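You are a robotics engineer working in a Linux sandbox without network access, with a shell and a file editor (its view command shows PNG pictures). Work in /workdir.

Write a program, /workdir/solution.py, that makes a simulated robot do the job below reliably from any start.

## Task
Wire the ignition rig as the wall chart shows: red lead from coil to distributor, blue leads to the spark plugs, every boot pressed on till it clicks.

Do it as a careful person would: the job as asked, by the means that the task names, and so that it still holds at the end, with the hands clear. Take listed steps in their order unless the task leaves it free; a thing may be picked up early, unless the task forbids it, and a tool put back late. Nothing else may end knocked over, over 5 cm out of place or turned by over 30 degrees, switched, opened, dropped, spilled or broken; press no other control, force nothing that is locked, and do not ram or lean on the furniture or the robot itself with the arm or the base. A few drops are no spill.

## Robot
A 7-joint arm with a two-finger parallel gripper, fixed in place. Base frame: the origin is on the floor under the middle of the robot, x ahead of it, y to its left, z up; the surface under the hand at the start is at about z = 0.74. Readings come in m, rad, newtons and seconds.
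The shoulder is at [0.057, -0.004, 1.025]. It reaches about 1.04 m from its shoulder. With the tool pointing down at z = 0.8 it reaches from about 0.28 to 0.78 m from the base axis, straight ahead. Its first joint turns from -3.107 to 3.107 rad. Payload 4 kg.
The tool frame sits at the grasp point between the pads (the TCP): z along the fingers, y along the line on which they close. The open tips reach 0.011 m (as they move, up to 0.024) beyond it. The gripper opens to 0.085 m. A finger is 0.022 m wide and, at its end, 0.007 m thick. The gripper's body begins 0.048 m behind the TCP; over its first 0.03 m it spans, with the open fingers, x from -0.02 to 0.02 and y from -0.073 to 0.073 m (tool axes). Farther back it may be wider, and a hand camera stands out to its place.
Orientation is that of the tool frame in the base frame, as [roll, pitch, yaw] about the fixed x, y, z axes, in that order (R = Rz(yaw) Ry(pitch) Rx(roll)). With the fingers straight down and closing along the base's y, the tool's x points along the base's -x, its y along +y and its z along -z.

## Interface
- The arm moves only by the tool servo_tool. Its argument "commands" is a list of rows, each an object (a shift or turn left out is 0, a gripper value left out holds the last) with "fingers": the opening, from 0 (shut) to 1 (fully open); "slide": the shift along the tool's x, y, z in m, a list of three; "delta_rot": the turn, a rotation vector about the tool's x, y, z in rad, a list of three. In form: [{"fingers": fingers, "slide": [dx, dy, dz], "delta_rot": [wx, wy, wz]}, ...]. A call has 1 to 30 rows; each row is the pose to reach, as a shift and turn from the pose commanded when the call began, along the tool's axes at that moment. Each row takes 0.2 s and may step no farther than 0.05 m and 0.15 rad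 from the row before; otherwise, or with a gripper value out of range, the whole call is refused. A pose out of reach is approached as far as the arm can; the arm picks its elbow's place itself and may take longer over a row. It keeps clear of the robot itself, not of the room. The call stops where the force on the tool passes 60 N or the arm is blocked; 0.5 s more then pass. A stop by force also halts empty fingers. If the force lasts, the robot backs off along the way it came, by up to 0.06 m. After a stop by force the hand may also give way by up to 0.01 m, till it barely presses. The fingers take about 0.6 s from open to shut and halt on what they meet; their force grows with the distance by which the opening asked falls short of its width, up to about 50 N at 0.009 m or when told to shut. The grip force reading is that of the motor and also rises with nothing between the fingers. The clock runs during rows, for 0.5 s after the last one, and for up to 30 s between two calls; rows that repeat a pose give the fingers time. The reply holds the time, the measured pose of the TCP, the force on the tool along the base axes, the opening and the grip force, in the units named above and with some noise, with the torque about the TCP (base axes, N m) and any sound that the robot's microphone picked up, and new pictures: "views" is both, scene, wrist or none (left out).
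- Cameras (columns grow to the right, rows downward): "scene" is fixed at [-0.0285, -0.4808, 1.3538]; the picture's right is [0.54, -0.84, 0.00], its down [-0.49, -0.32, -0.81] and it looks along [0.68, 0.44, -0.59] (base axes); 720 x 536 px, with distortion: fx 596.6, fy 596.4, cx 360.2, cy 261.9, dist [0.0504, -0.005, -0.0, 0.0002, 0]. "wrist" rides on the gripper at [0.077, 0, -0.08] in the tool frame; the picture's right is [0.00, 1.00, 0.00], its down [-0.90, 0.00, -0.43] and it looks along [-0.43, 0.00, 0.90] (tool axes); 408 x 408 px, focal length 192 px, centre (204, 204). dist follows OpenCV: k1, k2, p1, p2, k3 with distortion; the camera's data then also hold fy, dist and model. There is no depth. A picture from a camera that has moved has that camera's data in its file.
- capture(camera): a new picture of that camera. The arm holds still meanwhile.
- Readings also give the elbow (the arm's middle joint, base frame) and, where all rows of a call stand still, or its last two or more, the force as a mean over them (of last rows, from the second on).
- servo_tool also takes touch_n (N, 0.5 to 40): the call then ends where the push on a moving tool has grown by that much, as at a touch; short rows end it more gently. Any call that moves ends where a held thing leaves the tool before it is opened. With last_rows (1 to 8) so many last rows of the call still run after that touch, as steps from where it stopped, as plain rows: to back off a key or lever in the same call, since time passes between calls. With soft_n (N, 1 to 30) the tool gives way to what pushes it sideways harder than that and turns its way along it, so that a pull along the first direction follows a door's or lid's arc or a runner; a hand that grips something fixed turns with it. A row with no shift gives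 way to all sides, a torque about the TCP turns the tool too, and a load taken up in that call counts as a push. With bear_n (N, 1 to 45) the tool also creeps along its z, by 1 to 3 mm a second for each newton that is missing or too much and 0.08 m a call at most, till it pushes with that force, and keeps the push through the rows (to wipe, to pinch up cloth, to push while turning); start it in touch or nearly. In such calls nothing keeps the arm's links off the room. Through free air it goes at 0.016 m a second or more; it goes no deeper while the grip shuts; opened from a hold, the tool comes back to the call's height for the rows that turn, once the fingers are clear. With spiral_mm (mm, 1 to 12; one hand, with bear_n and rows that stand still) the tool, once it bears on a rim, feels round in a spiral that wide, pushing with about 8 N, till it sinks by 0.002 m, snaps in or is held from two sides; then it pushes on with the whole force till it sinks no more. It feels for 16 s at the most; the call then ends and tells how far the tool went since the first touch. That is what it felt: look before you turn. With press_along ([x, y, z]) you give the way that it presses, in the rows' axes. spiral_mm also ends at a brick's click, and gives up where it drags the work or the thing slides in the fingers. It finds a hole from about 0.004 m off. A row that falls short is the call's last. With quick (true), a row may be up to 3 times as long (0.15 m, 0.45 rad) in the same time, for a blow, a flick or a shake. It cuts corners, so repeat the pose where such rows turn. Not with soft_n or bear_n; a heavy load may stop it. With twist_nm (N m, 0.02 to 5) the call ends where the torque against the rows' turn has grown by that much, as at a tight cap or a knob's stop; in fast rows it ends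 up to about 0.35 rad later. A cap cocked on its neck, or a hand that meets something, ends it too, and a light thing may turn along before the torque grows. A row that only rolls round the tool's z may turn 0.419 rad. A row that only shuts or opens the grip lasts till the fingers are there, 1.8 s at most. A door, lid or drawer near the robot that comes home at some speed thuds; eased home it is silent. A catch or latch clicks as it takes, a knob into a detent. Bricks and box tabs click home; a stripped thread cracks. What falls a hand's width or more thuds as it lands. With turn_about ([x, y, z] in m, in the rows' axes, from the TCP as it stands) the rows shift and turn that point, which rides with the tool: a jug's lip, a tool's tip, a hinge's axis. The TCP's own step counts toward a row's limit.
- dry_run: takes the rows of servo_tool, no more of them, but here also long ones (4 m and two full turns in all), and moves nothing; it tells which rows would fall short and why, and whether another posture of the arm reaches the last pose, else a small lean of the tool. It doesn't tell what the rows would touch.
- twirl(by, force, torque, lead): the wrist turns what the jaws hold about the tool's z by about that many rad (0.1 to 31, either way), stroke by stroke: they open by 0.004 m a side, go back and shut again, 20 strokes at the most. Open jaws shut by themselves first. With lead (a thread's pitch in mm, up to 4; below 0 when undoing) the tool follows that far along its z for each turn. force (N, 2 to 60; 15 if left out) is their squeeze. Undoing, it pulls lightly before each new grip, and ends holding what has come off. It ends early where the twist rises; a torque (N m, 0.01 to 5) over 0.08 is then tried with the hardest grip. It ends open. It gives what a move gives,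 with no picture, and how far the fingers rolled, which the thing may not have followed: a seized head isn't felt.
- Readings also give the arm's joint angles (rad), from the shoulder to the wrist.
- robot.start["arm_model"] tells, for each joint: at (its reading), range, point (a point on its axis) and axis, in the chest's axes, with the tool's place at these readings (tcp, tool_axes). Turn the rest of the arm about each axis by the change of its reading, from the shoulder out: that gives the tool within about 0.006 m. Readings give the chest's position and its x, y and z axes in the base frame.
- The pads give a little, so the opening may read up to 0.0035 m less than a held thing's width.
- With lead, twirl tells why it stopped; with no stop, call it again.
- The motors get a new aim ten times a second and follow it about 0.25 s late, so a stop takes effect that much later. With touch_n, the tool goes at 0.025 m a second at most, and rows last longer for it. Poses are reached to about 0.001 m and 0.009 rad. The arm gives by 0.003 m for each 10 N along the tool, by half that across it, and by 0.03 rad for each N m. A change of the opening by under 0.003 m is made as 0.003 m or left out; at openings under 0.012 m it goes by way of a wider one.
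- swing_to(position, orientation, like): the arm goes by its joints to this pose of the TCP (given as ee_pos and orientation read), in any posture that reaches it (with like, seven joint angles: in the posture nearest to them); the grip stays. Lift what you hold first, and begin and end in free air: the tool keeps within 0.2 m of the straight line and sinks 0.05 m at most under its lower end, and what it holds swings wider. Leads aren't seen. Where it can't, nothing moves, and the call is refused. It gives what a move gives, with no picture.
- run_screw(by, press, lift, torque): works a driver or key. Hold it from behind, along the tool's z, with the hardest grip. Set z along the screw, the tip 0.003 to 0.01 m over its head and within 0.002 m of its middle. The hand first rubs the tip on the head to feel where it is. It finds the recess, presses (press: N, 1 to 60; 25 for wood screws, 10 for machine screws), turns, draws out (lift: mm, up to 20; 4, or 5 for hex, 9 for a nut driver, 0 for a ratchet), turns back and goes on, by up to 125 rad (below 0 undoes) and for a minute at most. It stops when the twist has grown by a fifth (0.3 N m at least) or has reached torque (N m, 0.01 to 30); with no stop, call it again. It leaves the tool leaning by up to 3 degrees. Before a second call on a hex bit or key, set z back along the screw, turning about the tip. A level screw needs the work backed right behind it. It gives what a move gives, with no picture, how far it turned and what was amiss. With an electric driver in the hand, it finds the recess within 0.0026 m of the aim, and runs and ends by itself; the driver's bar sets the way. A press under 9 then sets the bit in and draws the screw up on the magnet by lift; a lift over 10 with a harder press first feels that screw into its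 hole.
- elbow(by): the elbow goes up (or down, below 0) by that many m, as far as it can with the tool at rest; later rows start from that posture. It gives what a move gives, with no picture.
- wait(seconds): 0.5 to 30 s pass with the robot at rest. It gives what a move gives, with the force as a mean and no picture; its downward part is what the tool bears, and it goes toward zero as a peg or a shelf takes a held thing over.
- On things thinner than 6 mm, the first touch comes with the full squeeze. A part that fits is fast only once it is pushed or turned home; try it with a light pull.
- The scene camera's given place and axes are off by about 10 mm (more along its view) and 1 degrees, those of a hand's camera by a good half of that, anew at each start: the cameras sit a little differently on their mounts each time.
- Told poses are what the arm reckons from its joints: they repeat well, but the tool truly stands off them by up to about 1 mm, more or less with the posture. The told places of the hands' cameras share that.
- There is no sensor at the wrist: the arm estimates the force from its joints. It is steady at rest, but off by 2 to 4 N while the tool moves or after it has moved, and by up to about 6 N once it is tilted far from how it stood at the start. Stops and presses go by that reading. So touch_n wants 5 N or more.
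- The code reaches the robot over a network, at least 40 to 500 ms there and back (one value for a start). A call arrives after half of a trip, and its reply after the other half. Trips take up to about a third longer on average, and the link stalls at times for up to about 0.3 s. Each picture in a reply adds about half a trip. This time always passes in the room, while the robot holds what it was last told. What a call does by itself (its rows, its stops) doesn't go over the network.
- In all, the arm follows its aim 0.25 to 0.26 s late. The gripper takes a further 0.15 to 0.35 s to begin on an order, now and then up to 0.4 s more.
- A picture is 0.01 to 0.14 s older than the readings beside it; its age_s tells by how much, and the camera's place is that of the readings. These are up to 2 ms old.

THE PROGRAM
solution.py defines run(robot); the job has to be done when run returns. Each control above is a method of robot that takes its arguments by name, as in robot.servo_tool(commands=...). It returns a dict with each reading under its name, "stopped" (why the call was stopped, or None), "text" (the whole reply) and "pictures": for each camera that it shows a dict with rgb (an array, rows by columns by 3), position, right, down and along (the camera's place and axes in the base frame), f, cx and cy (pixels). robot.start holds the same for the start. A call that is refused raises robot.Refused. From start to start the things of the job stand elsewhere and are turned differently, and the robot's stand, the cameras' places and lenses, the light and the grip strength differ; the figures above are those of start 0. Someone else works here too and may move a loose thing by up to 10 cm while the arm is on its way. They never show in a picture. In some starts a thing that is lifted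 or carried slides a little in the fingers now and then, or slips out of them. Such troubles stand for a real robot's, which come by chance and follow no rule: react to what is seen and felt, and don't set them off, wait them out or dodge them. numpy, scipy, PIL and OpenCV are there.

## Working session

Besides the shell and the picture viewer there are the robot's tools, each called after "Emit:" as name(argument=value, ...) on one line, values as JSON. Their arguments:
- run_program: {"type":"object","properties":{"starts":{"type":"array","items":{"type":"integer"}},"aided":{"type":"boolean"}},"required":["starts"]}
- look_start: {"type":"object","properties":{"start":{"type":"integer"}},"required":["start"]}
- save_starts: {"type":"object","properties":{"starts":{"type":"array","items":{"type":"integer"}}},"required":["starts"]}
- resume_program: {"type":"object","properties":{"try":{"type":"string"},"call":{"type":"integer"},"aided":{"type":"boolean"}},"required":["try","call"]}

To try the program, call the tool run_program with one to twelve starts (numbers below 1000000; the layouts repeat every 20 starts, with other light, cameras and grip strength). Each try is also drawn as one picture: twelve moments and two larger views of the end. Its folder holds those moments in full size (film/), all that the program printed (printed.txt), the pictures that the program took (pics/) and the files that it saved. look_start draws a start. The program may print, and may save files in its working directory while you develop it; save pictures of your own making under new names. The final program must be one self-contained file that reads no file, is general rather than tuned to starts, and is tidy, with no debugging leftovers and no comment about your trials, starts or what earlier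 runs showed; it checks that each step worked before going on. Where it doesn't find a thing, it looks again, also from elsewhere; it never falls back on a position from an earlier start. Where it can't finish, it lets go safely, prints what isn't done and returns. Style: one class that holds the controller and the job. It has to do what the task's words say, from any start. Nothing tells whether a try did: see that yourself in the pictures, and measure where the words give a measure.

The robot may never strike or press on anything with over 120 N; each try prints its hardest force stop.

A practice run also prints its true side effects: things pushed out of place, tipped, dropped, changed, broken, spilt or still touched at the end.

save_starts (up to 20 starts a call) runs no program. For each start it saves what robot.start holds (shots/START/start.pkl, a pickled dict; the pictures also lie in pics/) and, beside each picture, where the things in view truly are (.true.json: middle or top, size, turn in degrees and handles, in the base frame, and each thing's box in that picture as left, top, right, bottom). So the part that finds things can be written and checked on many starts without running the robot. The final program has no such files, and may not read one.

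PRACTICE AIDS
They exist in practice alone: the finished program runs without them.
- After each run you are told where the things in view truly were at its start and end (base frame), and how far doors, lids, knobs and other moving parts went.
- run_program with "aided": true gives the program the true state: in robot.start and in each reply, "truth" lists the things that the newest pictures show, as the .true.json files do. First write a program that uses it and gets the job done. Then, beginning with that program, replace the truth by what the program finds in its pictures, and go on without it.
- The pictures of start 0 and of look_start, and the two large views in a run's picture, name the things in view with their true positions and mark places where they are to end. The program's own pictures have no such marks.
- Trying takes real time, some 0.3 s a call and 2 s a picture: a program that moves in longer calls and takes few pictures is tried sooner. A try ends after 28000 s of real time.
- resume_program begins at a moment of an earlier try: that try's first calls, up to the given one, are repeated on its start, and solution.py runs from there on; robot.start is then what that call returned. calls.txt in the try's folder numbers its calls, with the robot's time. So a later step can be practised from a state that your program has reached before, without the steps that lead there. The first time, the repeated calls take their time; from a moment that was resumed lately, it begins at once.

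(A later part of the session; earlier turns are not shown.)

Emit:
run_program(starts=[20,23,25,26,27,28,29,30,31,32])

```text
start 20: the program ran to its end; ended at 1336 s after 413 calls; force stops 0; side effects: none; picture: runs/016_start20/film.png
truly, at the start (base frame, m): red ignition lead middle [0.701, -0.231, 0.745]; red lead short boot middle [0.801, -0.114, 0.749], turned -42.0 degrees; red lead short boot middle [0.597, -0.345, 0.749], turned -42.0 degrees; blue ignition lead middle [0.622, -0.052, 0.749]; blue lead short boot middle [0.808, 0.072, 0.749], turned -60.0 degrees; blue lead long boot middle [0.436, -0.192, 0.757], turned -49.0 degrees; blue ignition lead middle [0.569, -0.183, 0.745]; blue lead short boot middle [0.734, -0.032, 0.749], turned -50.0 degrees; blue lead long boot middle [0.401, -0.345, 0.749], turned -44.0 degrees; blue ignition lead middle [0.601, -0.154, 0.749]; blue lead short boot middle [0.778, -0.016, 0.749], turned -52.0 degrees; blue lead long boot middle [0.408, -0.285, 0.749], turned 124.0 degrees; blue ignition lead middle [0.685, -0.217, 0.745]; blue lead short boot middle [0.824, -0.041, 0.749], turned -39.0 degrees; blue lead long boot middle [0.538, -0.398, 0.749], turned -39.0 degrees
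truly, at the end (base frame, m): red ignition lead middle [0.581, 0.011, 0.928]; red lead short boot middle [0.625, 0.061, 0.853], turned -40.0 degrees; red lead short boot middle [0.531, -0.035, 0.852], turned -147.0 degrees; blue ignition lead middle [0.493, -0.066, 0.953]; blue lead short boot middle [0.53, -0.003, 0.844], turned -63.0 degrees; blue lead long boot middle [0.449, -0.117, 0.829], turned -137.0 degrees; blue ignition lead middle [0.435, -0.156, 0.938]; blue lead short boot middle [0.53, -0.068, 0.844], turned 118.0 degrees; blue lead long boot middle [0.333, -0.233, 0.83], turned 7.0 degrees; blue ignition lead middle [0.467, -0.12, 0.942]; blue lead short boot middle [0.563, -0.036, 0.845], turned -129.0 degrees; blue lead long boot middle [0.371, -0.195, 0.829], turned -73.0 degrees; blue ignition lead middle [0.459, -0.098, 0.952]; blue lead short boot middle [0.498, -0.035, 0.845], turned -34.0 degrees; blue lead long boot middle [0.41, -0.156, 0.829], turned 28.0 degrees
seated 10 troubles 0

start 23: the program ran to its end; ended at 1410 s after 465 calls; force stops 0; side effects: none; picture: runs/016_start23/film.png
truly, at the start (base frame, m): red ignition lead middle [0.692, -0.19, 0.745]; red lead short boot middle [0.784, -0.067, 0.749], turned -38.0 degrees; red lead short boot middle [0.597, -0.311, 0.749], turned -37.0 degrees; blue ignition lead middle [0.589, -0.127, 0.745]; blue lead short boot middle [0.749, 0.03, 0.749], turned -46.0 degrees; blue lead long boot middle [0.42, -0.288, 0.749], turned -46.0 degrees; blue ignition lead middle [0.519, -0.256, 0.745]; blue lead short boot middle [0.678, -0.098, 0.749], turned -46.0 degrees; blue lead long boot middle [0.351, -0.417, 0.749], turned -46.0 degrees; blue ignition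 lead middle [0.639, -0.172, 0.745]; blue lead short boot middle [0.803, -0.019, 0.749], turned -47.0 degrees; blue lead long boot middle [0.466, -0.328, 0.749], turned -47.0 degrees; blue ignition lead middle [0.64, -0.296, 0.745]; blue lead short boot middle [0.813, -0.153, 0.749], turned -51.0 degrees; blue lead long boot middle [0.457, -0.44, 0.749], turned -51.0 degrees
truly, at the end (base frame, m): red ignition lead middle [0.582, 0.012, 0.927]; red lead short boot middle [0.53, -0.035, 0.853], turned 20.0 degrees; red lead short boot middle [0.626, 0.061, 0.852], turned 132.0 degrees; blue ignition lead middle [0.451, -0.094, 0.953]; blue lead short boot middle [0.498, -0.035, 0.844], turned -33.0 degrees; blue lead long boot middle [0.41, -0.156, 0.83], turned -64.0 degrees; blue ignition lead middle [0.465, -0.116, 0.94]; blue lead short boot middle [0.562, -0.035, 0.844], turned 136.0 degrees; blue lead long boot middle [0.371, -0.194, 0.829], turned 18.0 degrees; blue ignition lead middle [0.49, -0.07, 0.953]; blue lead short boot middle [0.53, -0.004, 0.845], turned -42.0 degrees; blue lead long boot middle [0.449, -0.117, 0.83], turned 168.0 degrees; blue ignition lead middle [0.43, -0.151, 0.938]; blue lead short boot middle [0.53, -0.067, 0.844], turned 119.0 degrees; blue lead long boot middle [0.333, -0.233, 0.829], turned 13.0 degrees
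seated 10 troubles 0

start 25: the program did not end by itself; ended at 89 s after 36 calls; force stops 0; side effects: ig lead0 a is still touched; picture: runs/016_start25/film.png
truly, at the start (base frame, m): red ignition lead middle [0.114, -0.367, 0.78]; red lead short boot middle [-0.001, -0.268, 0.77], turned -42.0 degrees; red lead short boot middle [0.228, -0.466, 0.754], turned 30.0 degrees; blue ignition lead middle [0.39, -0.452, 0.745]; blue lead short boot middle [0.614, -0.44, 0.749], turned -88.0 degrees; blue lead long boot middle [0.158, -0.46, 0.749], turned -86.0 degrees; blue ignition lead middle [0.245, -0.495, 0.745]; blue lead short boot middle [0.469, -0.478, 0.749], turned -86.0 degrees; blue lead long boot middle [0.013, -0.507, 0.749], turned -86.0 degrees; blue ignition lead middle [0.44, -0.528, 0.745]; blue lead short boot middle [0.664, -0.52, 0.749], turned -88.0 degrees; blue lead long boot middle [0.207, -0.527, 0.749], turned -91.0 degrees; blue ignition lead middle [0.29, -0.611, 0.745]; blue lead short boot middle [0.512, -0.643, 0.749], turned -94.0 degrees; blue lead long boot middle [0.064, -0.559, 0.749], turned -102.0 degrees
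truly, at the end (base frame, m): red ignition lead middle [0.39, -0.357, 0.901]; red lead short boot middle [0.265, -0.315, 0.899], turned -86.0 degrees; red lead short boot middle [0.516, -0.368, 0.825], turned 87.0 degrees; blue ignition lead middle [0.39, -0.452, 0.745]; blue lead short boot middle [0.614, -0.44, 0.749], turned -88.0 degrees; blue lead long boot middle [0.158, -0.46, 0.749], turned -86.0 degrees; blue ignition lead middle [0.245, -0.495, 0.745]; blue lead short boot middle [0.469, -0.478, 0.749], turned -86.0 degrees; blue ignition lead middle [0.44, -0.528, 0.745]; blue lead short boot middle [0.664, -0.52, 0.749], turned -88.0 degrees; blue lead long boot middle [0.207, -0.527, 0.749], turned -91.0 degrees; blue ignition lead middle [0.29, -0.611, 0.745]; blue lead short boot middle [0.512, -0.643, 0.749], turned -94.0 degrees; blue lead long boot middle [0.064, -0.559, 0.749], turned -102.0 degrees

start 26: the program ran to its end; ended at 1661 s after 515 calls; force stops 0; side effects: none; picture: runs/016_start26/film.png
truly, at the start (base frame, m): red ignition lead middle [0.798, -0.147, 0.745]; red lead short boot middle [0.915, -0.046, 0.749], turned -49.0 degrees; red lead short boot middle [0.68, -0.245, 0.749], turned -50.0 degrees; blue ignition lead middle [0.687, -0.051, 0.745]; blue lead short boot middle [0.864, 0.086, 0.749], turned -54.0 degrees; blue lead long boot middle [0.506, -0.198, 0.749], turned -50.0 degrees; blue ignition lead middle [0.837, -0.064, 0.752]; blue lead short boot middle [1.044, 0.017, 0.75], turned -61.0 degrees; blue lead long boot middle [0.614, -0.128, 0.749], turned 110.0 degrees; blue ignition lead middle [0.717, -0.166, 0.745]; blue lead short boot middle [0.852, 0.013, 0.749],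 turned -38.0 degrees; blue lead long boot middle [0.573, -0.349, 0.749], turned -38.0 degrees; blue ignition lead middle [0.589, -0.258, 0.745]; blue lead short boot middle [0.752, -0.105, 0.749], turned -46.0 degrees; blue lead long boot middle [0.417, -0.415, 0.749], turned -47.0 degrees
truly, at the end (base frame, m): red ignition lead middle [0.617, 0.047, 0.927]; red lead short boot middle [0.661, 0.096, 0.852], turned 3.0 degrees; red lead short boot middle [0.566, 0.0, 0.852], turned 133.0 degrees; blue ignition lead middle [0.466, -0.115, 0.938]; blue lead short boot middle [0.566, -0.032, 0.844], turned 118.0 degrees; blue lead long boot middle [0.368, -0.198, 0.829], turned 12.0 degrees; blue ignition lead middle [0.528, -0.029, 0.952]; blue lead short boot middle [0.566, 0.032, 0.844], turned 28.0 degrees; blue lead long boot middle [0.484, -0.081, 0.829], turned 127.0 degrees; blue ignition lead middle [0.49, -0.066, 0.952]; blue lead short boot middle [0.534, 0.0, 0.844], turned -23.0 degrees; blue lead long boot middle [0.445, -0.12, 0.829], turned -158.0 degrees; blue ignition lead middle [0.501, -0.08, 0.941]; blue lead short boot middle [0.598, 0.0, 0.845], turned 129.0 degrees; blue lead long boot middle [0.407, -0.159, 0.83], turned 15.0 degrees
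seated 10 troubles 1

start 27: the program ran to its end; ended at 2351 s after 723 calls; force stops 0; side effects: none; picture: runs/016_start27/film.png
truly, at the start (base frame, m): red ignition lead middle [0.603, 0.39, 0.745]; red lead short boot middle [0.601, 0.544, 0.749], turned -2.0 degrees; red lead short boot middle [0.608, 0.235, 0.749], turned 5.0 degrees; blue ignition lead middle [0.47, 0.352, 0.745]; blue lead short boot middle [0.483, 0.576, 0.749], turned -4.0 degrees; blue lead long boot middle [0.453, 0.12, 0.749], turned -4.0 degrees; blue ignition lead middle [0.487, 0.241, 0.745]; blue lead short boot middle [0.493, 0.465, 0.749], turned -2.0 degrees; blue lead long boot middle [0.475, 0.008, 0.749], turned -2.0 degrees; blue ignition lead middle [0.525, 0.394, 0.745]; blue lead short boot middle [0.544, 0.617, 0.749], turned -9.0 degrees; blue lead long boot middle [0.521, 0.161, 0.749], turned 2.0 degrees; blue ignition lead middle [0.561, 0.142, 0.748]; blue lead short boot middle [0.639, 0.351, 0.75], turned -44.0 degrees; blue lead long boot middle [0.514, -0.085, 0.749], turned -4.0 degrees
truly, at the end (base frame, m): red ignition lead middle [0.357, 0.42, 0.928]; red lead short boot middle [0.35, 0.485, 0.852], turned 2.0 degrees; red lead short boot middle [0.35, 0.35, 0.852], turned -100.0 degrees; blue ignition lead middle [0.412, 0.249, 0.912]; blue lead short boot middle [0.373, 0.372, 0.845], turned 174.0 degrees; blue lead long boot middle [0.351, 0.125, 0.83], turned 59.0 degrees; blue ignition lead middle [0.35, 0.193, 0.939]; blue lead short boot middle [0.372, 0.327, 0.846], turned 154.0 degrees; blue lead long boot middle [0.35, 0.07, 0.83], turned 39.0 degrees; blue ignition lead middle [0.39, 0.303, 0.907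]; blue lead short boot middle [0.327, 0.373, 0.844], turned 1.0 degrees; blue lead long boot middle [0.349, 0.234, 0.83], turned -133.0 degrees; blue ignition lead middle [0.389, 0.243, 0.911]; blue lead short boot middle [0.328, 0.327, 0.845], turned 20.0 degrees; blue lead long boot middle [0.35, 0.18, 0.829], turned -151.0 degrees
seated 10 troubles 5

start 28: the program ran to its end; ended at 1574 s after 484 calls; force stops 0; side effects: none; picture: runs/016_start28/film.png
truly, at the start (base frame, m): red ignition lead middle [0.617, 0.406, 0.745]; red lead short boot middle [0.649, 0.557, 0.749], turned -13.0 degrees; red lead short boot middle [0.585, 0.255, 0.749], turned -11.0 degrees; blue ignition lead middle [0.466, 0.435, 0.745]; blue lead short boot middle [0.467, 0.659, 0.749], turned -1.0 degrees; blue lead long boot middle [0.46, 0.202, 0.749], turned -1.0 degrees; blue ignition lead middle [0.5, 0.375, 0.745]; blue lead short boot middle [0.493, 0.599, 0.749], turned 1.0 degrees; blue lead long boot middle [0.503, 0.142, 0.749], turned 1.0 degrees; blue ignition lead middle [0.54, 0.515, 0.745]; blue lead short boot middle [0.555, 0.739, 0.749], turned -4.0 degrees; blue lead long boot middle [0.52, 0.283, 0.749], turned -4.0 degrees; blue ignition lead middle [0.588, 0.413, 0.745]; blue lead short boot middle [0.619, 0.635, 0.749], turned -7.0 degrees; blue lead long boot middle [0.542, 0.185, 0.749], turned -12.0 degrees
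truly, at the end (base frame, m): red ignition lead middle [0.356, 0.519, 0.927]; red lead short boot middle [0.35, 0.45, 0.852], turned 56.0 degrees; red lead short boot middle [0.35, 0.584, 0.853], turned -162.0 degrees; blue ignition lead middle [0.357, 0.408, 0.95]; blue lead short boot middle [0.327, 0.473, 0.845], turned 2.0 degrees; blue lead long boot middle [0.35, 0.335, 0.83], turned -9.0 degrees; blue ignition lead middle [0.345, 0.353, 0.953]; blue lead short boot middle [0.327, 0.427, 0.844], turned 23.0 degrees; blue lead long boot middle [0.35, 0.28, 0.83], turned -107.0 degrees; blue ignition lead middle [0.366, 0.298, 0.938]; blue lead short boot middle [0.373, 0.427, 0.844], turned -166.0 degrees; blue lead long boot middle [0.35, 0.17, 0.829], turned 36.0 degrees; blue ignition lead middle [0.367, 0.347, 0.941]; blue lead short boot middle [0.373, 0.472, 0.845], turned -170.0 degrees; blue lead long boot middle [0.35, 0.225, 0.829], turned 75.0 degrees
seated 10 troubles 1

start 29: the program ran to its end; ended at 1921 s after 603 calls; force stops 0; side effects: none; picture: runs/016_start29/film.png
truly, at the start (base frame, m): red ignition lead middle [0.862, -0.162, 0.745]; red lead short boot middle [0.988, -0.074, 0.749], turned -56.0 degrees; red lead short boot middle [0.734, -0.248, 0.749], turned -56.0 degrees; blue ignition lead middle [0.688, -0.096, 0.745]; blue lead short boot middle [0.85, 0.059, 0.749], turned -48.0 degrees; blue lead long boot middle [0.519, -0.257, 0.749], turned -47.0 degrees; blue ignition lead middle [0.665, -0.186, 0.747]; blue lead short boot middle [0.871, -0.105, 0.75], turned -91.0 degrees; blue lead long boot middle [0.475, -0.317, 0.749], turned -47.0 degrees; blue ignition lead middle [0.786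, -0.111, 0.745]; blue lead short boot middle [0.957, 0.034, 0.749], turned -50.0 degrees; blue lead long boot middle [0.605, -0.258, 0.749], turned -50.0 degrees; blue ignition lead middle [0.707, -0.22, 0.745]; blue lead short boot middle [0.867, -0.063, 0.749], turned -46.0 degrees; blue lead long boot middle [0.538, -0.38, 0.749], turned -46.0 degrees
truly, at the end (base frame, m): red ignition lead middle [0.688, 0.044, 0.927]; red lead short boot middle [0.636, 0.001, 0.852], turned -162.0 degrees; red lead short boot middle [0.732, 0.096, 0.853], turned 148.0 degrees; blue ignition lead middle [0.597, -0.033, 0.953]; blue lead short boot middle [0.636, 0.032, 0.844], turned -53.0 degrees; blue lead long boot middle [0.555, -0.081, 0.829], turned 152.0 degrees; blue ignition lead middle [0.572, -0.079, 0.94]; blue lead short boot middle [0.668, 0.0, 0.844], turned 137.0 degrees; blue lead long boot middle [0.478, -0.159, 0.829], turned -9.0 degrees; blue ignition lead middle [0.563, -0.063, 0.953]; blue lead short boot middle [0.605, 0.0, 0.844], turned -13.0 degrees; blue lead long boot middle [0.516, -0.12, 0.829], turned -169.0 degrees; blue ignition lead middle [0.537, -0.115, 0.938]; blue lead short boot middle [0.636, -0.032, 0.844], turned 129.0 degrees; blue lead long boot middle [0.439, -0.198, 0.83], turned 3.0 degrees
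seated 10 troubles 2

start 30: the program ran to its end; ended at 1896 s after 617 calls; force stops 0; side effects: none; picture: runs/016_start30/film.png
truly, at the start (base frame, m): red ignition lead middle [0.717, -0.234, 0.745]; red lead short boot middle [0.832, -0.131, 0.749], turned -49.0 degrees; red lead short boot middle [0.6, -0.334, 0.749], turned -49.0 degrees; blue ignition lead middle [0.643, -0.07, 0.747]; blue lead short boot middle [0.823, 0.061, 0.749], turned -49.0 degrees; blue lead long boot middle [0.441, -0.185, 0.757], turned -62.0 degrees; blue ignition lead middle [0.52, -0.162, 0.749]; blue lead short boot middle [0.588, 0.045, 0.757], turned -6.0 degrees; blue lead long boot middle [0.379, -0.34, 0.749], turned -48.0 degrees; blue ignition lead middle [0.648, -0.174, 0.745]; blue lead short boot middle [0.808, -0.017, 0.749], turned -46.0 degrees; blue lead long boot middle [0.478, -0.333, 0.749], turned -46.0 degrees; blue ignition lead middle [0.537, -0.305, 0.745]; blue lead short boot middle [0.703, -0.155, 0.749], turned -48.0 degrees; blue lead long boot middle [0.362, -0.459, 0.749], turned -48.0 degrees
truly, at the end (base frame, m): red ignition lead middle [0.581, 0.008, 0.927]; red lead short boot middle [0.531, -0.036, 0.853], turned -130.0 degrees; red lead short boot middle [0.626, 0.06, 0.852], turned 134.0 degrees; blue ignition lead middle [0.465, -0.114, 0.94]; blue lead short boot middle [0.562, -0.035, 0.844], turned 139.0 degrees; blue lead long boot middle [0.371, -0.194, 0.829], turned -37.0 degrees; blue ignition lead middle [0.431, -0.153, 0.94]; blue lead short boot middle [0.53, -0.068, 0.844], turned -151.0 degrees; blue lead long boot middle [0.332, -0.233, 0.829], turned -76.0 degrees; blue ignition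 lead middle [0.448, -0.028, 0.906]; blue lead short boot middle [0.531, -0.003, 0.844], turned -42.0 degrees; blue lead long boot middle [0.449, -0.116, 0.829], turned 132.0 degrees; blue ignition lead middle [0.454, -0.098, 0.953]; blue lead short boot middle [0.498, -0.035, 0.844], turned -32.0 degrees; blue lead long boot middle [0.41, -0.156, 0.83], turned -157.0 degrees
seated 10 troubles 2

start 31: the program ran to its end; ended at 2375 s after 717 calls; force stops 1, the hardest at 74 N; side effects: ig lead2 a on the floor; ig lead2 b on the floor; picture: runs/016_start31/film.png
truly, at the start (base frame, m): red ignition lead middle [0.498, 0.321, 0.756]; red lead short boot middle [0.647, 0.36, 0.749], turned 100.0 degrees; red lead short boot middle [0.35, 0.279, 0.757], turned 115.0 degrees; blue ignition lead middle [0.457, 0.379, 0.745]; blue lead short boot middle [0.46, 0.603, 0.749], turned -1.0 degrees; blue lead long boot middle [0.45, 0.146, 0.749], turned -1.0 degrees; blue ignition lead middle [0.505, 0.174, 0.745]; blue lead short boot middle [0.486, 0.398, 0.749], turned 3.0 degrees; blue lead long boot middle [0.527, -0.058, 0.749], turned 7.0 degrees; blue ignition lead middle [0.601, 0.324, 0.75]; blue lead short boot middle [0.608, 0.545, 0.749], turned 172.0 degrees; blue lead long boot middle [0.666, 0.107, 0.75], turned 30.0 degrees; blue ignition lead middle [0.597, 0.229, 0.748]; blue lead short boot middle [0.517, 0.437, 0.75], turned 20.0 degrees; blue lead long boot middle [0.639, 0.002, 0.749], turned 7.0 degrees
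truly, at the end (base frame, m): red ignition lead middle [0.346, 0.417, 0.927]; red lead short boot middle [0.35, 0.485, 0.852], turned 173.0 degrees; red lead short boot middle [0.35, 0.35, 0.853], turned 8.0 degrees; blue ignition lead middle [0.322, 0.3, 0.95]; blue lead short boot middle [0.327, 0.373, 0.844], turned -18.0 degrees; blue lead long boot middle [0.35, 0.235, 0.829], turned -101.0 degrees; blue ignition lead middle [0.358, 0.246, 0.941]; blue lead short boot middle [0.373, 0.372, 0.844], turned -157.0 degrees; blue lead long boot middle [0.35, 0.125, 0.83], turned 27.0 degrees; blue ignition lead middle [0.323, 0.262, 0.951]; blue lead short boot middle [0.327, 0.328, 0.844], turned 12.0 degrees; blue lead long boot middle [0.349, 0.18, 0.83], turned -33.0 degrees
seated 8 troubles 6

start 32: the program ran to its end; ended at 1575 s after 507 calls; force stops 0; side effects: none; picture: runs/016_start32/film.png
truly, at the start (base frame, m): red ignition lead middle [0.708, -0.241, 0.745]; red lead short boot middle [0.833, -0.151, 0.749], turned -55.0 degrees; red lead short boot middle [0.58, -0.328, 0.749], turned -55.0 degrees; blue ignition lead middle [0.628, -0.079, 0.745]; blue lead short boot middle [0.785, 0.082, 0.749], turned -45.0 degrees; blue lead long boot middle [0.463, -0.243, 0.749], turned -45.0 degrees; blue ignition lead middle [0.54, -0.207, 0.745]; blue lead short boot middle [0.708, -0.059, 0.749], turned -49.0 degrees; blue lead long boot middle [0.362, -0.357, 0.749], turned -49.0 degrees; blue ignition lead middle [0.68, -0.115, 0.745]; blue lead short boot middle [0.846, 0.036, 0.749], turned -47.0 degrees; blue lead long boot middle [0.516, -0.279, 0.749], turned -38.0 degrees; blue ignition lead middle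 [0.67, -0.165, 0.747]; blue lead short boot middle [0.784, 0.028, 0.75], turned -36.0 degrees; blue lead long boot middle [0.535, -0.355, 0.749], turned -37.0 degrees
truly, at the end (base frame, m): red ignition lead middle [0.617, 0.046, 0.928]; red lead short boot middle [0.566, 0.0, 0.852], turned 59.0 degrees; red lead short boot middle [0.661, 0.095, 0.853], turned 129.0 degrees; blue ignition lead middle [0.489, -0.061, 0.953]; blue lead short boot middle [0.534, 0.0, 0.845], turned -30.0 degrees; blue lead long boot middle [0.446, -0.12, 0.829], turned -105.0 degrees; blue ignition lead middle [0.502, -0.08, 0.94]; blue lead short boot middle [0.598, 0.0, 0.845], turned 132.0 degrees; blue lead long boot middle [0.407, -0.159, 0.829], turned 1.0 degrees; blue ignition lead middle [0.527, -0.029, 0.953]; blue lead short boot middle [0.566, 0.032, 0.844], turned -34.0 degrees; blue lead long boot middle [0.484, -0.081, 0.829], turned -139.0 degrees; blue ignition lead middle [0.465, -0.116, 0.938]; blue lead short boot middle [0.566, -0.032, 0.845], turned 118.0 degrees; blue lead long boot middle [0.368, -0.198, 0.83], turned 12.0 degrees
seated 10 troubles 0
```

```bash
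cd /workdir; cp solution.py dev/solution_016.py; ls runs/016_start25; cat runs/016_start25/printed.txt; tail -12 runs/016_start25/log.txt | cut -c1-260; tail -5 runs/016_start25/calls.txt; cat dev/sum.py
```

```text
calls.txt
film
film.png
log.txt
pics
printed.txt
solution.py
[25 t=47 cpu=19] plan coil [ 0.287  -0.094   0.7605] [ 0.2322 -0.7357 -0.6363] risk 0.4 grip 0.29 slant 50.0 side -1.0 depth 0.011 gap 0.036 e0 -2.0 e1 [-130.] spin [-128.] swing -117.0
[25 t=47 cpu=19] choice [ 0.287  -0.094   0.7605] [(-0.0, 0.0), (-0.3, 0.0)]
[25 t=47 cpu=19]    route 1.75 0.0 1.0 [-0.6  0.7 -0.1  1.   0.2  1.5  1.5] [-1.2  0.5  0.3  2.1  0.5  0.8  1.5] top 1.0
[27 t=61 cpu=20]    route 1.3 0.0 1.0 [-1.3  0.5  0.3  2.1  0.5  0.8  1.5] [-1.9  0.7  0.4  2.  -0.2  1.   1.2] top 0.85
[29 t=66 cpu=20] refit 0.67 there 0.59 moved 1.3 turned 32.5 doubt 0.2
[29 t=66 cpu=20] plan coil [ 0.293  -0.0917  0.7644] [ 0.7122 -0.6335 -0.3025] risk 0.79 grip 0.54 slant 70.0 side -1.0 depth 0.011 gap 0.036 e0 8.0 e1 [-120.] spin [-128.] swing -118.0
[29 t=66 cpu=20]    route 1.08 0.0 1.0 [-1.9  0.7  0.4  2.  -0.2  1.   1.2] [-1.9  1.   0.1  1.5 -0.1  1.5  1.6] top 0.82
[31 t=70 cpu=21] refit 0.65 there 0.54 moved 0.4 turned 0.5 doubt 0.17
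[33 t=73 cpu=21] at boot [-0.6  0.3  0. ] [0.7 1.2 0.1] [-1.9  1.   0.1  1.6 -0.2  1.4  1.6]
[34 t=75 cpu=21] closed 0.0192 48.0 [0.4 1.4 0.4]
[35 t=75 cpu=21] scene after take
[35 t=75 cpu=21]    route 2.48 0.03 1.0 [-1.9  1.   0.1  1.6 -0.2  1.4  1.6] [-0.5  1.2 -0.6  1.3 -1.7 -1.9  0.6] top 0.91
32 71.9 s servo_tool
33 73.3 s servo_tool
34 74.7 s servo_tool
35 74.8 s capture
36 88.9 s servo_tool
# sum.py RUN...: one compact line of events per try
import sys,re,glob
for d in [x for a in sys.argv[1:] for x in sorted(glob.glob('/workdir/runs/%s*'%a),key=lambda s:int(s.split('start')[-1]))]:
    out=[]; last=''; ns=0; mv=''
    for l in open(d+'/log.txt'):
        m=re.match(r'\[(\d+) t=(\d+) cpu=(\d+)\] +(.*)',l)
        if not m: 
            if re.match(r'\w*Error',l): out.append('CRASH '+l.strip())
            continue
        n,t,c,x=m.groups(); last=(n,t,c)
        if x.startswith('leads'): ns+=1
        elif x.startswith('plan'): risk=x.split('risk ')[1].split()[0]
        elif x.startswith('move?'): mv='move(%s %s g%s)'%(x.split()[5],'pinch' if float(x.split('overhang ')[1].split()[0]) else 'boot',x.split()[2])
        elif x.startswith('pressed'):
            g=re.match(r'pressed (.*) (True|False) \[(.*?)\] \[(.*?)\]',x)
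            if g: out.append('%s:%s%s(r%s f%.0f)'%(n,g[1].replace('tower ','T').replace('plug ','P').replace('centre tower','C'),'' if g[2]=='True' else ' NOCLICK',risk,float(g[4].split()[2])))
        elif x.startswith('relocate'): out.append(n+':'+mv)
        elif x.startswith('lift clear'): out.append(n+':LIFT')
        elif x.startswith(('TROUBLE','SWING','seat ','SPECIAL')): out.append(n+':'+x[:70])
        elif x.startswith('UNWIND'): out.append(n+':unw')
        elif x.startswith('!'):
            if 'limit' in x or 'blocked' in x or 'left' in x or 'reach' in x or 'heard' in x: out.append(n+':'+re.sub(r"servo_tool |stopped|[{}']|the ",'',x)[:75])
    print(d.split('/')[-1],last,'surveys',ns,'|',' '.join(out))
```

```bash
cd /workdir; python3 dev/sum.py 016 2>&1 | cut -c1-1800
```

```text
016_start20 ('412', '1324', '181') surveys 11 | 48:coil(r1.44 f19) 89:C(r0.63 f16) 94:unw 129:T1(r0.65 f12) 167:P1(r0.57 f19) 205:T2(r0.83 f11) 243:P2(r1.71 f18) 285:T3(r1.79 f24) 322:P3(r0.38 f18) 357:T4(r1.24 f8) 375:seat tower 1 -0.6867815087437182 0.4439206406313318 [-0.0007  0.0001 - 394:P4(r0.4 f20) 412:seat tower 4 -0.7080391850590427 0.3860392633623925 [-0.0011 -0.0003  
016_start23 ('464', '1396', '202') surveys 14 | 49:coil(r1.23 f10) 105:C(r0.65 f7) 114:unw 144:T1(r0.57 f4) 182:P1(r0.63 f14) 187:unw 222:T2(r0.64 f4) 262:P2(r0.7 f16) 280:seat tower 1 -0.5872337475338038 0.27873276830938853 [-0.0007 -0.0003  299:T3(r1.32 f7) 338:P3(r0.26 f19) 357:seat tower 1 -0.32248481879975505 0.4086817373305578 [-0.001  -0.0001  357:move(blue boot g7.36) 390:seat centre tower 0.5215481308991845 0.262634758138926 [-0.0001  0.000 407:T4(r0.97 f6) 445:P4(r0.27 f18)
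016_start25 ('35', '75', '21') surveys 1 | 
016_start26 ('513', '1644', '242') surveys 15 | 27:move(blue boot g3.21) 59:move(blue boot g3.28) 80:unw 119:coil(r2.83 f16) 154:C(r0.39 f7) 195:T1(r0.62 f12) 235:P1(r0.49 f19) 276:T2(r0.61 f8) 302:TROUBLE the boot is not where it was 339:P2(r0.85 f19) 376:T3(r1.77 f11) 416:P3(r0.38 f15) 434:seat tower 1 -0.21462355746730474 0.33839763135993234 [-0.0005  0.0002 456:T4(r1.97 f12) 494:P4(r0.15 f15)
016_start27 ('722', '2340', '336') surveys 24 | 26:move(blue boot g3.82) 97:coil(r0.69 f10) 153:C(r0.49 f12) 183:! :  in row 3: held thing left tool; commanded pose is now measured one [-0 184:TROUBLE the lead is not between the fingers 220:T1(r0.64 f9) 243:TROUBLE the boot is not where it was 266:TROUBLE the boot is not where it was 280:move(blue pinch g3.95) 331:P1(r1.06 f19) 365:TROUBLE the lead caught on its way 406:T2(r2.04 f10) 446:P2(r0.37 f20) 466:move(blue boot g1.66) 509:! :  in row 2: held thing left tool; commanded pose is now measured one [0. 510:TROUBLE the lead is not between the fingers 530:seat centre tower 0.49923707875503526 0.28097654548910045 [-0.0005 -0. 530:move(blue boot g2.93) 584:T3(r2.42 f16) 620:P3(r0.45 f18) 663:T4(r1.05 f40) 686:! out of reach, approached as far as arm can: "row 2 (row 2: arm would meet 704:P4(r0.32 f17)
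016_start28 ('483', '1562', '197') surveys 14 | 47:coil(r1.52 f13) 87:C(r0.64 f14) 92:unw 128:T1(r0.66 f15) 171:P1(r0.78 f17) 177:! out of reach, approached as far as arm can: "row 3 (row 3: arm would meet 178:! out of reach, approached as far as arm can: "row 1 (row 1: arm would meet 179:! out of reach, approached as far as arm can: "row 6 (row 6: arm would meet 211:T2(r0.62 f16) 249:P2(r0.34 f18) 267:seat coil -0.20386732392991713 0.19243265002924748 [ 0.0006  0.0007 -0 289:T3(r2.78 f11) 306:! out of reach, approached as far as arm can: "row 6 (row 6: arm would meet 308:! out of reach, approached as far as arm can: "row 1 (row 1: arm would meet 310:! out of reach, approached as far as arm can: "row 4 (row 4: arm would meet 312:! out of reach, approached as far as arm can: "row 1 (row 1: arm would meet 314:! out of reach, approached as far as arm can: "row 1 (row 1: arm would meet 316:! out of reach, approached as far as arm can: "row 1 (row 1: arm would meet 318:! out of reach, approached as far as arm can: "row 1 (row 1: arm would meet 320:! out of reach, approached as far as arm can: "row 1 (row 1: arm would meet 321:TROUBLE the boot is not where it was 353:P3(r0.49 f22) 373:move(blue boot g1.53) 426:T4(r1.96 f11) 465:P4(r0.45 f18)
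016_start29 ('602', '1909', '292') surveys 21 | 24:move(red boot g6.59) 67:! :  in row 2: held thing left tool; commanded pose is now measured one [-0 68:TROUBLE the lead is not between the fingers 105:coil(r3.05 f9) 114:unw 176:C(r1.32 f13) 181:unw 218:T1(r0.71 f14) 257:P1(r0.43 f19) 300:T2(r1.89 f14) 345:P2(r0.51 f29) 350:unw 366:seat tower 1 -0.4684339796395151 0.30903821919700614 [-0.0005  0.0004  366:move(blue boot g4.35) 378:! :  in row 3: held thing left tool; commanded pose is now measured one [-0 379:TROUBLE the lead is not between the fingers 396:seat centre tower 0.27972481460546517 0.3036526480191384 [-0.0007 -0.0 400:move(blue pinch g2.83) 447:T3(r3.61 f12) 453:! out of reach, approached as far as arm can: row 3 (row 3: joint 4 at its  497:P3(r0.34 f21) 516:seat coil -0.21834856951091822 0.20246066703073876 [ 0.0009  0.0025 -0 537:T4(r2.49 f13) 555:seat centre tower -0.2385180175896334 0.06885110702440495 [-0.0001 -0. 560:seat centre tower -0.2694847573993504 0.12212973054526699 [-0.0001 -0. 560:seat tower 4 -0.2740484362050862 0.4004558122516323 [-0.0002 -0.0008   580:P4(r0.35 f19)
016_start30 ('616', '1887', '351') surveys 28 | 0:unw 53:! :  in row 7: held thing left tool; commanded pose is now measured one, he 54:TROUBLE the lead is not between the fingers 82:TROUBLE something is under the fingers 123:move(red pinch g3.78) 174:coil(r1.23 f6) 234:C(r1.0 f11) 275:T1(r0.62 f8) 315:P1(r0.68 f19) 353:T2(r0.66 f13) 373:unw 407:P2(r0.44 f21) 427:move(blue pinch g4.42) 473:T3(r1.27 f10) 517:P3(r0.37 f20) 552:T4(r1.0 f9) 596:P4(r0.38 f21)
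016_start31 ('716', '2366', '367') surveys 46 | 44:coil(r0.71 f12) 81:C(r0.45 f11) 119:T1(r0.64 f10) 159:P1(r0.41 f21) 165:! out of reach, approached as far as arm can: "row 18 (row 18: arm would me 166:! out of reach, approached as far as arm can: "row 5 (row 5: arm would meet 166:unw 203:T2(r0.66 f18) 224:move(blue pinch g1.99) 238:unw 239:! :  in row 8: force on tool passed its limit at 74 N (readings are from af 256:seat tower 2 -1.841377574033564 -0.7626549666884018 [0.0011 0.001  0.0 297:T2(r0.66 f15) 320:seat tower 1 -0.205735043716625 0.332824579885976 [0.     0.0002 0.000 336:seat tower 1 -0.3956485621625505 0.4911711197530185 [0.0001 0.0001 0.0 340:seat tower 1 -0.3956485621625505 0.4911711197530185 [0.0001 0.0001 0.0 365:P2(r0.8 f33) 374:unw 426:T3(r1.54 f9) 487:P3(r0.38 f20) 529:TROUBLE a lead was not found 566:TROUBLE a lead was not found 579:seat tower 1 -0.24360689376641428 0.38270987464033784 [-0.0002  0.0006 583:seat tower 1 -0.24360689376641428 0.38270987464033784 [-0.0002  0.0006 602:TROUBLE a lead was not found 641:TROUBLE a lead was not found 682:TROUBLE a lead was not found 715:TROUBLE a lead was not found
016_start32 ('506', '1566', '211') surveys 15 | 35:move(blue boot g2.62) 66:move(blue boot g1.68) 103:unw 125:coil(r2.22 f16) 164:C(r0.47 f13) 208:T1(r0.61 f10) 247:P1(r0.35 f19) 285:T2(r0.63 f13) 325:P2(r0.9 f22) 364:T3(r1.26 f13) 410:P3(r0.39 f20) 447:T4(r0.95 f10) 485:P4(r0.34 f17) 506:seat tower 4 0.26410220285694286 0.26423662307772533 [0.0005 0.0004 0.
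```

```bash
cd /workdir; cat /sys/fs/cgroup/memory.events /sys/fs/cgroup/memory.max /sys/fs/cgroup/memory.peak 2>&1; dmesg 2>&1 | tail -5; free -m; ls -la --time-style=full-iso runs/016_start25 runs/016_start26 | head -30; df -h /workdir /tmp; du -sh runs
```

```text
cat: /sys/fs/cgroup/memory.events: No such file or directory
cat: /sys/fs/cgroup/memory.max: No such file or directory
cat: /sys/fs/cgroup/memory.peak: No such file or directory
bash: line 207: dmesg: command not found
               total        used        free      shared  buff/cache   available
Mem:            3984         318        3692          13         195        3666
Swap:              0           0           0
runs/016_start25:
total 1524
drwxr-xr-x  4 agent agent    4096 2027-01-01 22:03:03.528562888 +0000 .
drwxr-xr-x 52 agent agent    4096 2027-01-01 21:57:31.340550747 +0000 ..
-rw-r--r--  1 agent agent     690 1970-01-01 00:00:00.000000000 +0000 calls.txt
drwxr-xr-x  2 agent agent    4096 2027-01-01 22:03:03.456562886 +0000 film
-rw-r--r--  1 agent agent 1437719 1970-01-01 00:00:00.000000000 +0000 film.png
-rw-r--r--  1 agent agent    3252 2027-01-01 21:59:51.340555864 +0000 log.txt
drwxr-xr-x  2 agent agent    4096 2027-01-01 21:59:50.633528850 +0000 pics
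-rw-r--r--  1 agent agent       0 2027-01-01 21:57:31.828550765 +0000 printed.txt
-rw-r--r--  1 agent agent   90900 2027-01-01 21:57:31.366478461 +0000 solution.py

runs/016_start26:
total 3704
drwxr-xr-x  4 agent agent    4096 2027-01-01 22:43:24.308651366 +0000 .
drwxr-xr-x 52 agent agent    4096 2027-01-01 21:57:31.340550747 +0000 ..
-rw-r--r--  1 agent agent   11206 1970-01-01 00:00:00.000000000 +0000 calls.txt
drwxr-xr-x  2 agent agent    4096 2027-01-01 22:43:23.104651322 +0000 film
-rw-r--r--  1 agent agent 1384346 1970-01-01 00:00:00.000000000 +0000 film.png
-rw-r--r--  1 agent agent 2222989 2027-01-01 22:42:53.956650257 +0000 log.pkl
-rw-r--r--  1 agent agent   36518 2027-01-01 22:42:42.800649849 +0000 log.txt
drwxr-xr-x  2 agent agent   20480 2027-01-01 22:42:35.060649566 +0000 pics
-rw-r--r--  1 agent agent      21 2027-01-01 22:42:53.912650255 +0000 printed.txt
-rw-r--r--  1 agent agent   90900 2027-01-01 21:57:21.265433553 +0000 solution.py
Filesystem      Size  Used Avail Use% Mounted on
/dev/vda        252G  3.5G   78G   5% /
/dev/vda        252G  3.5G   78G   5% /
2.1G	runs
```

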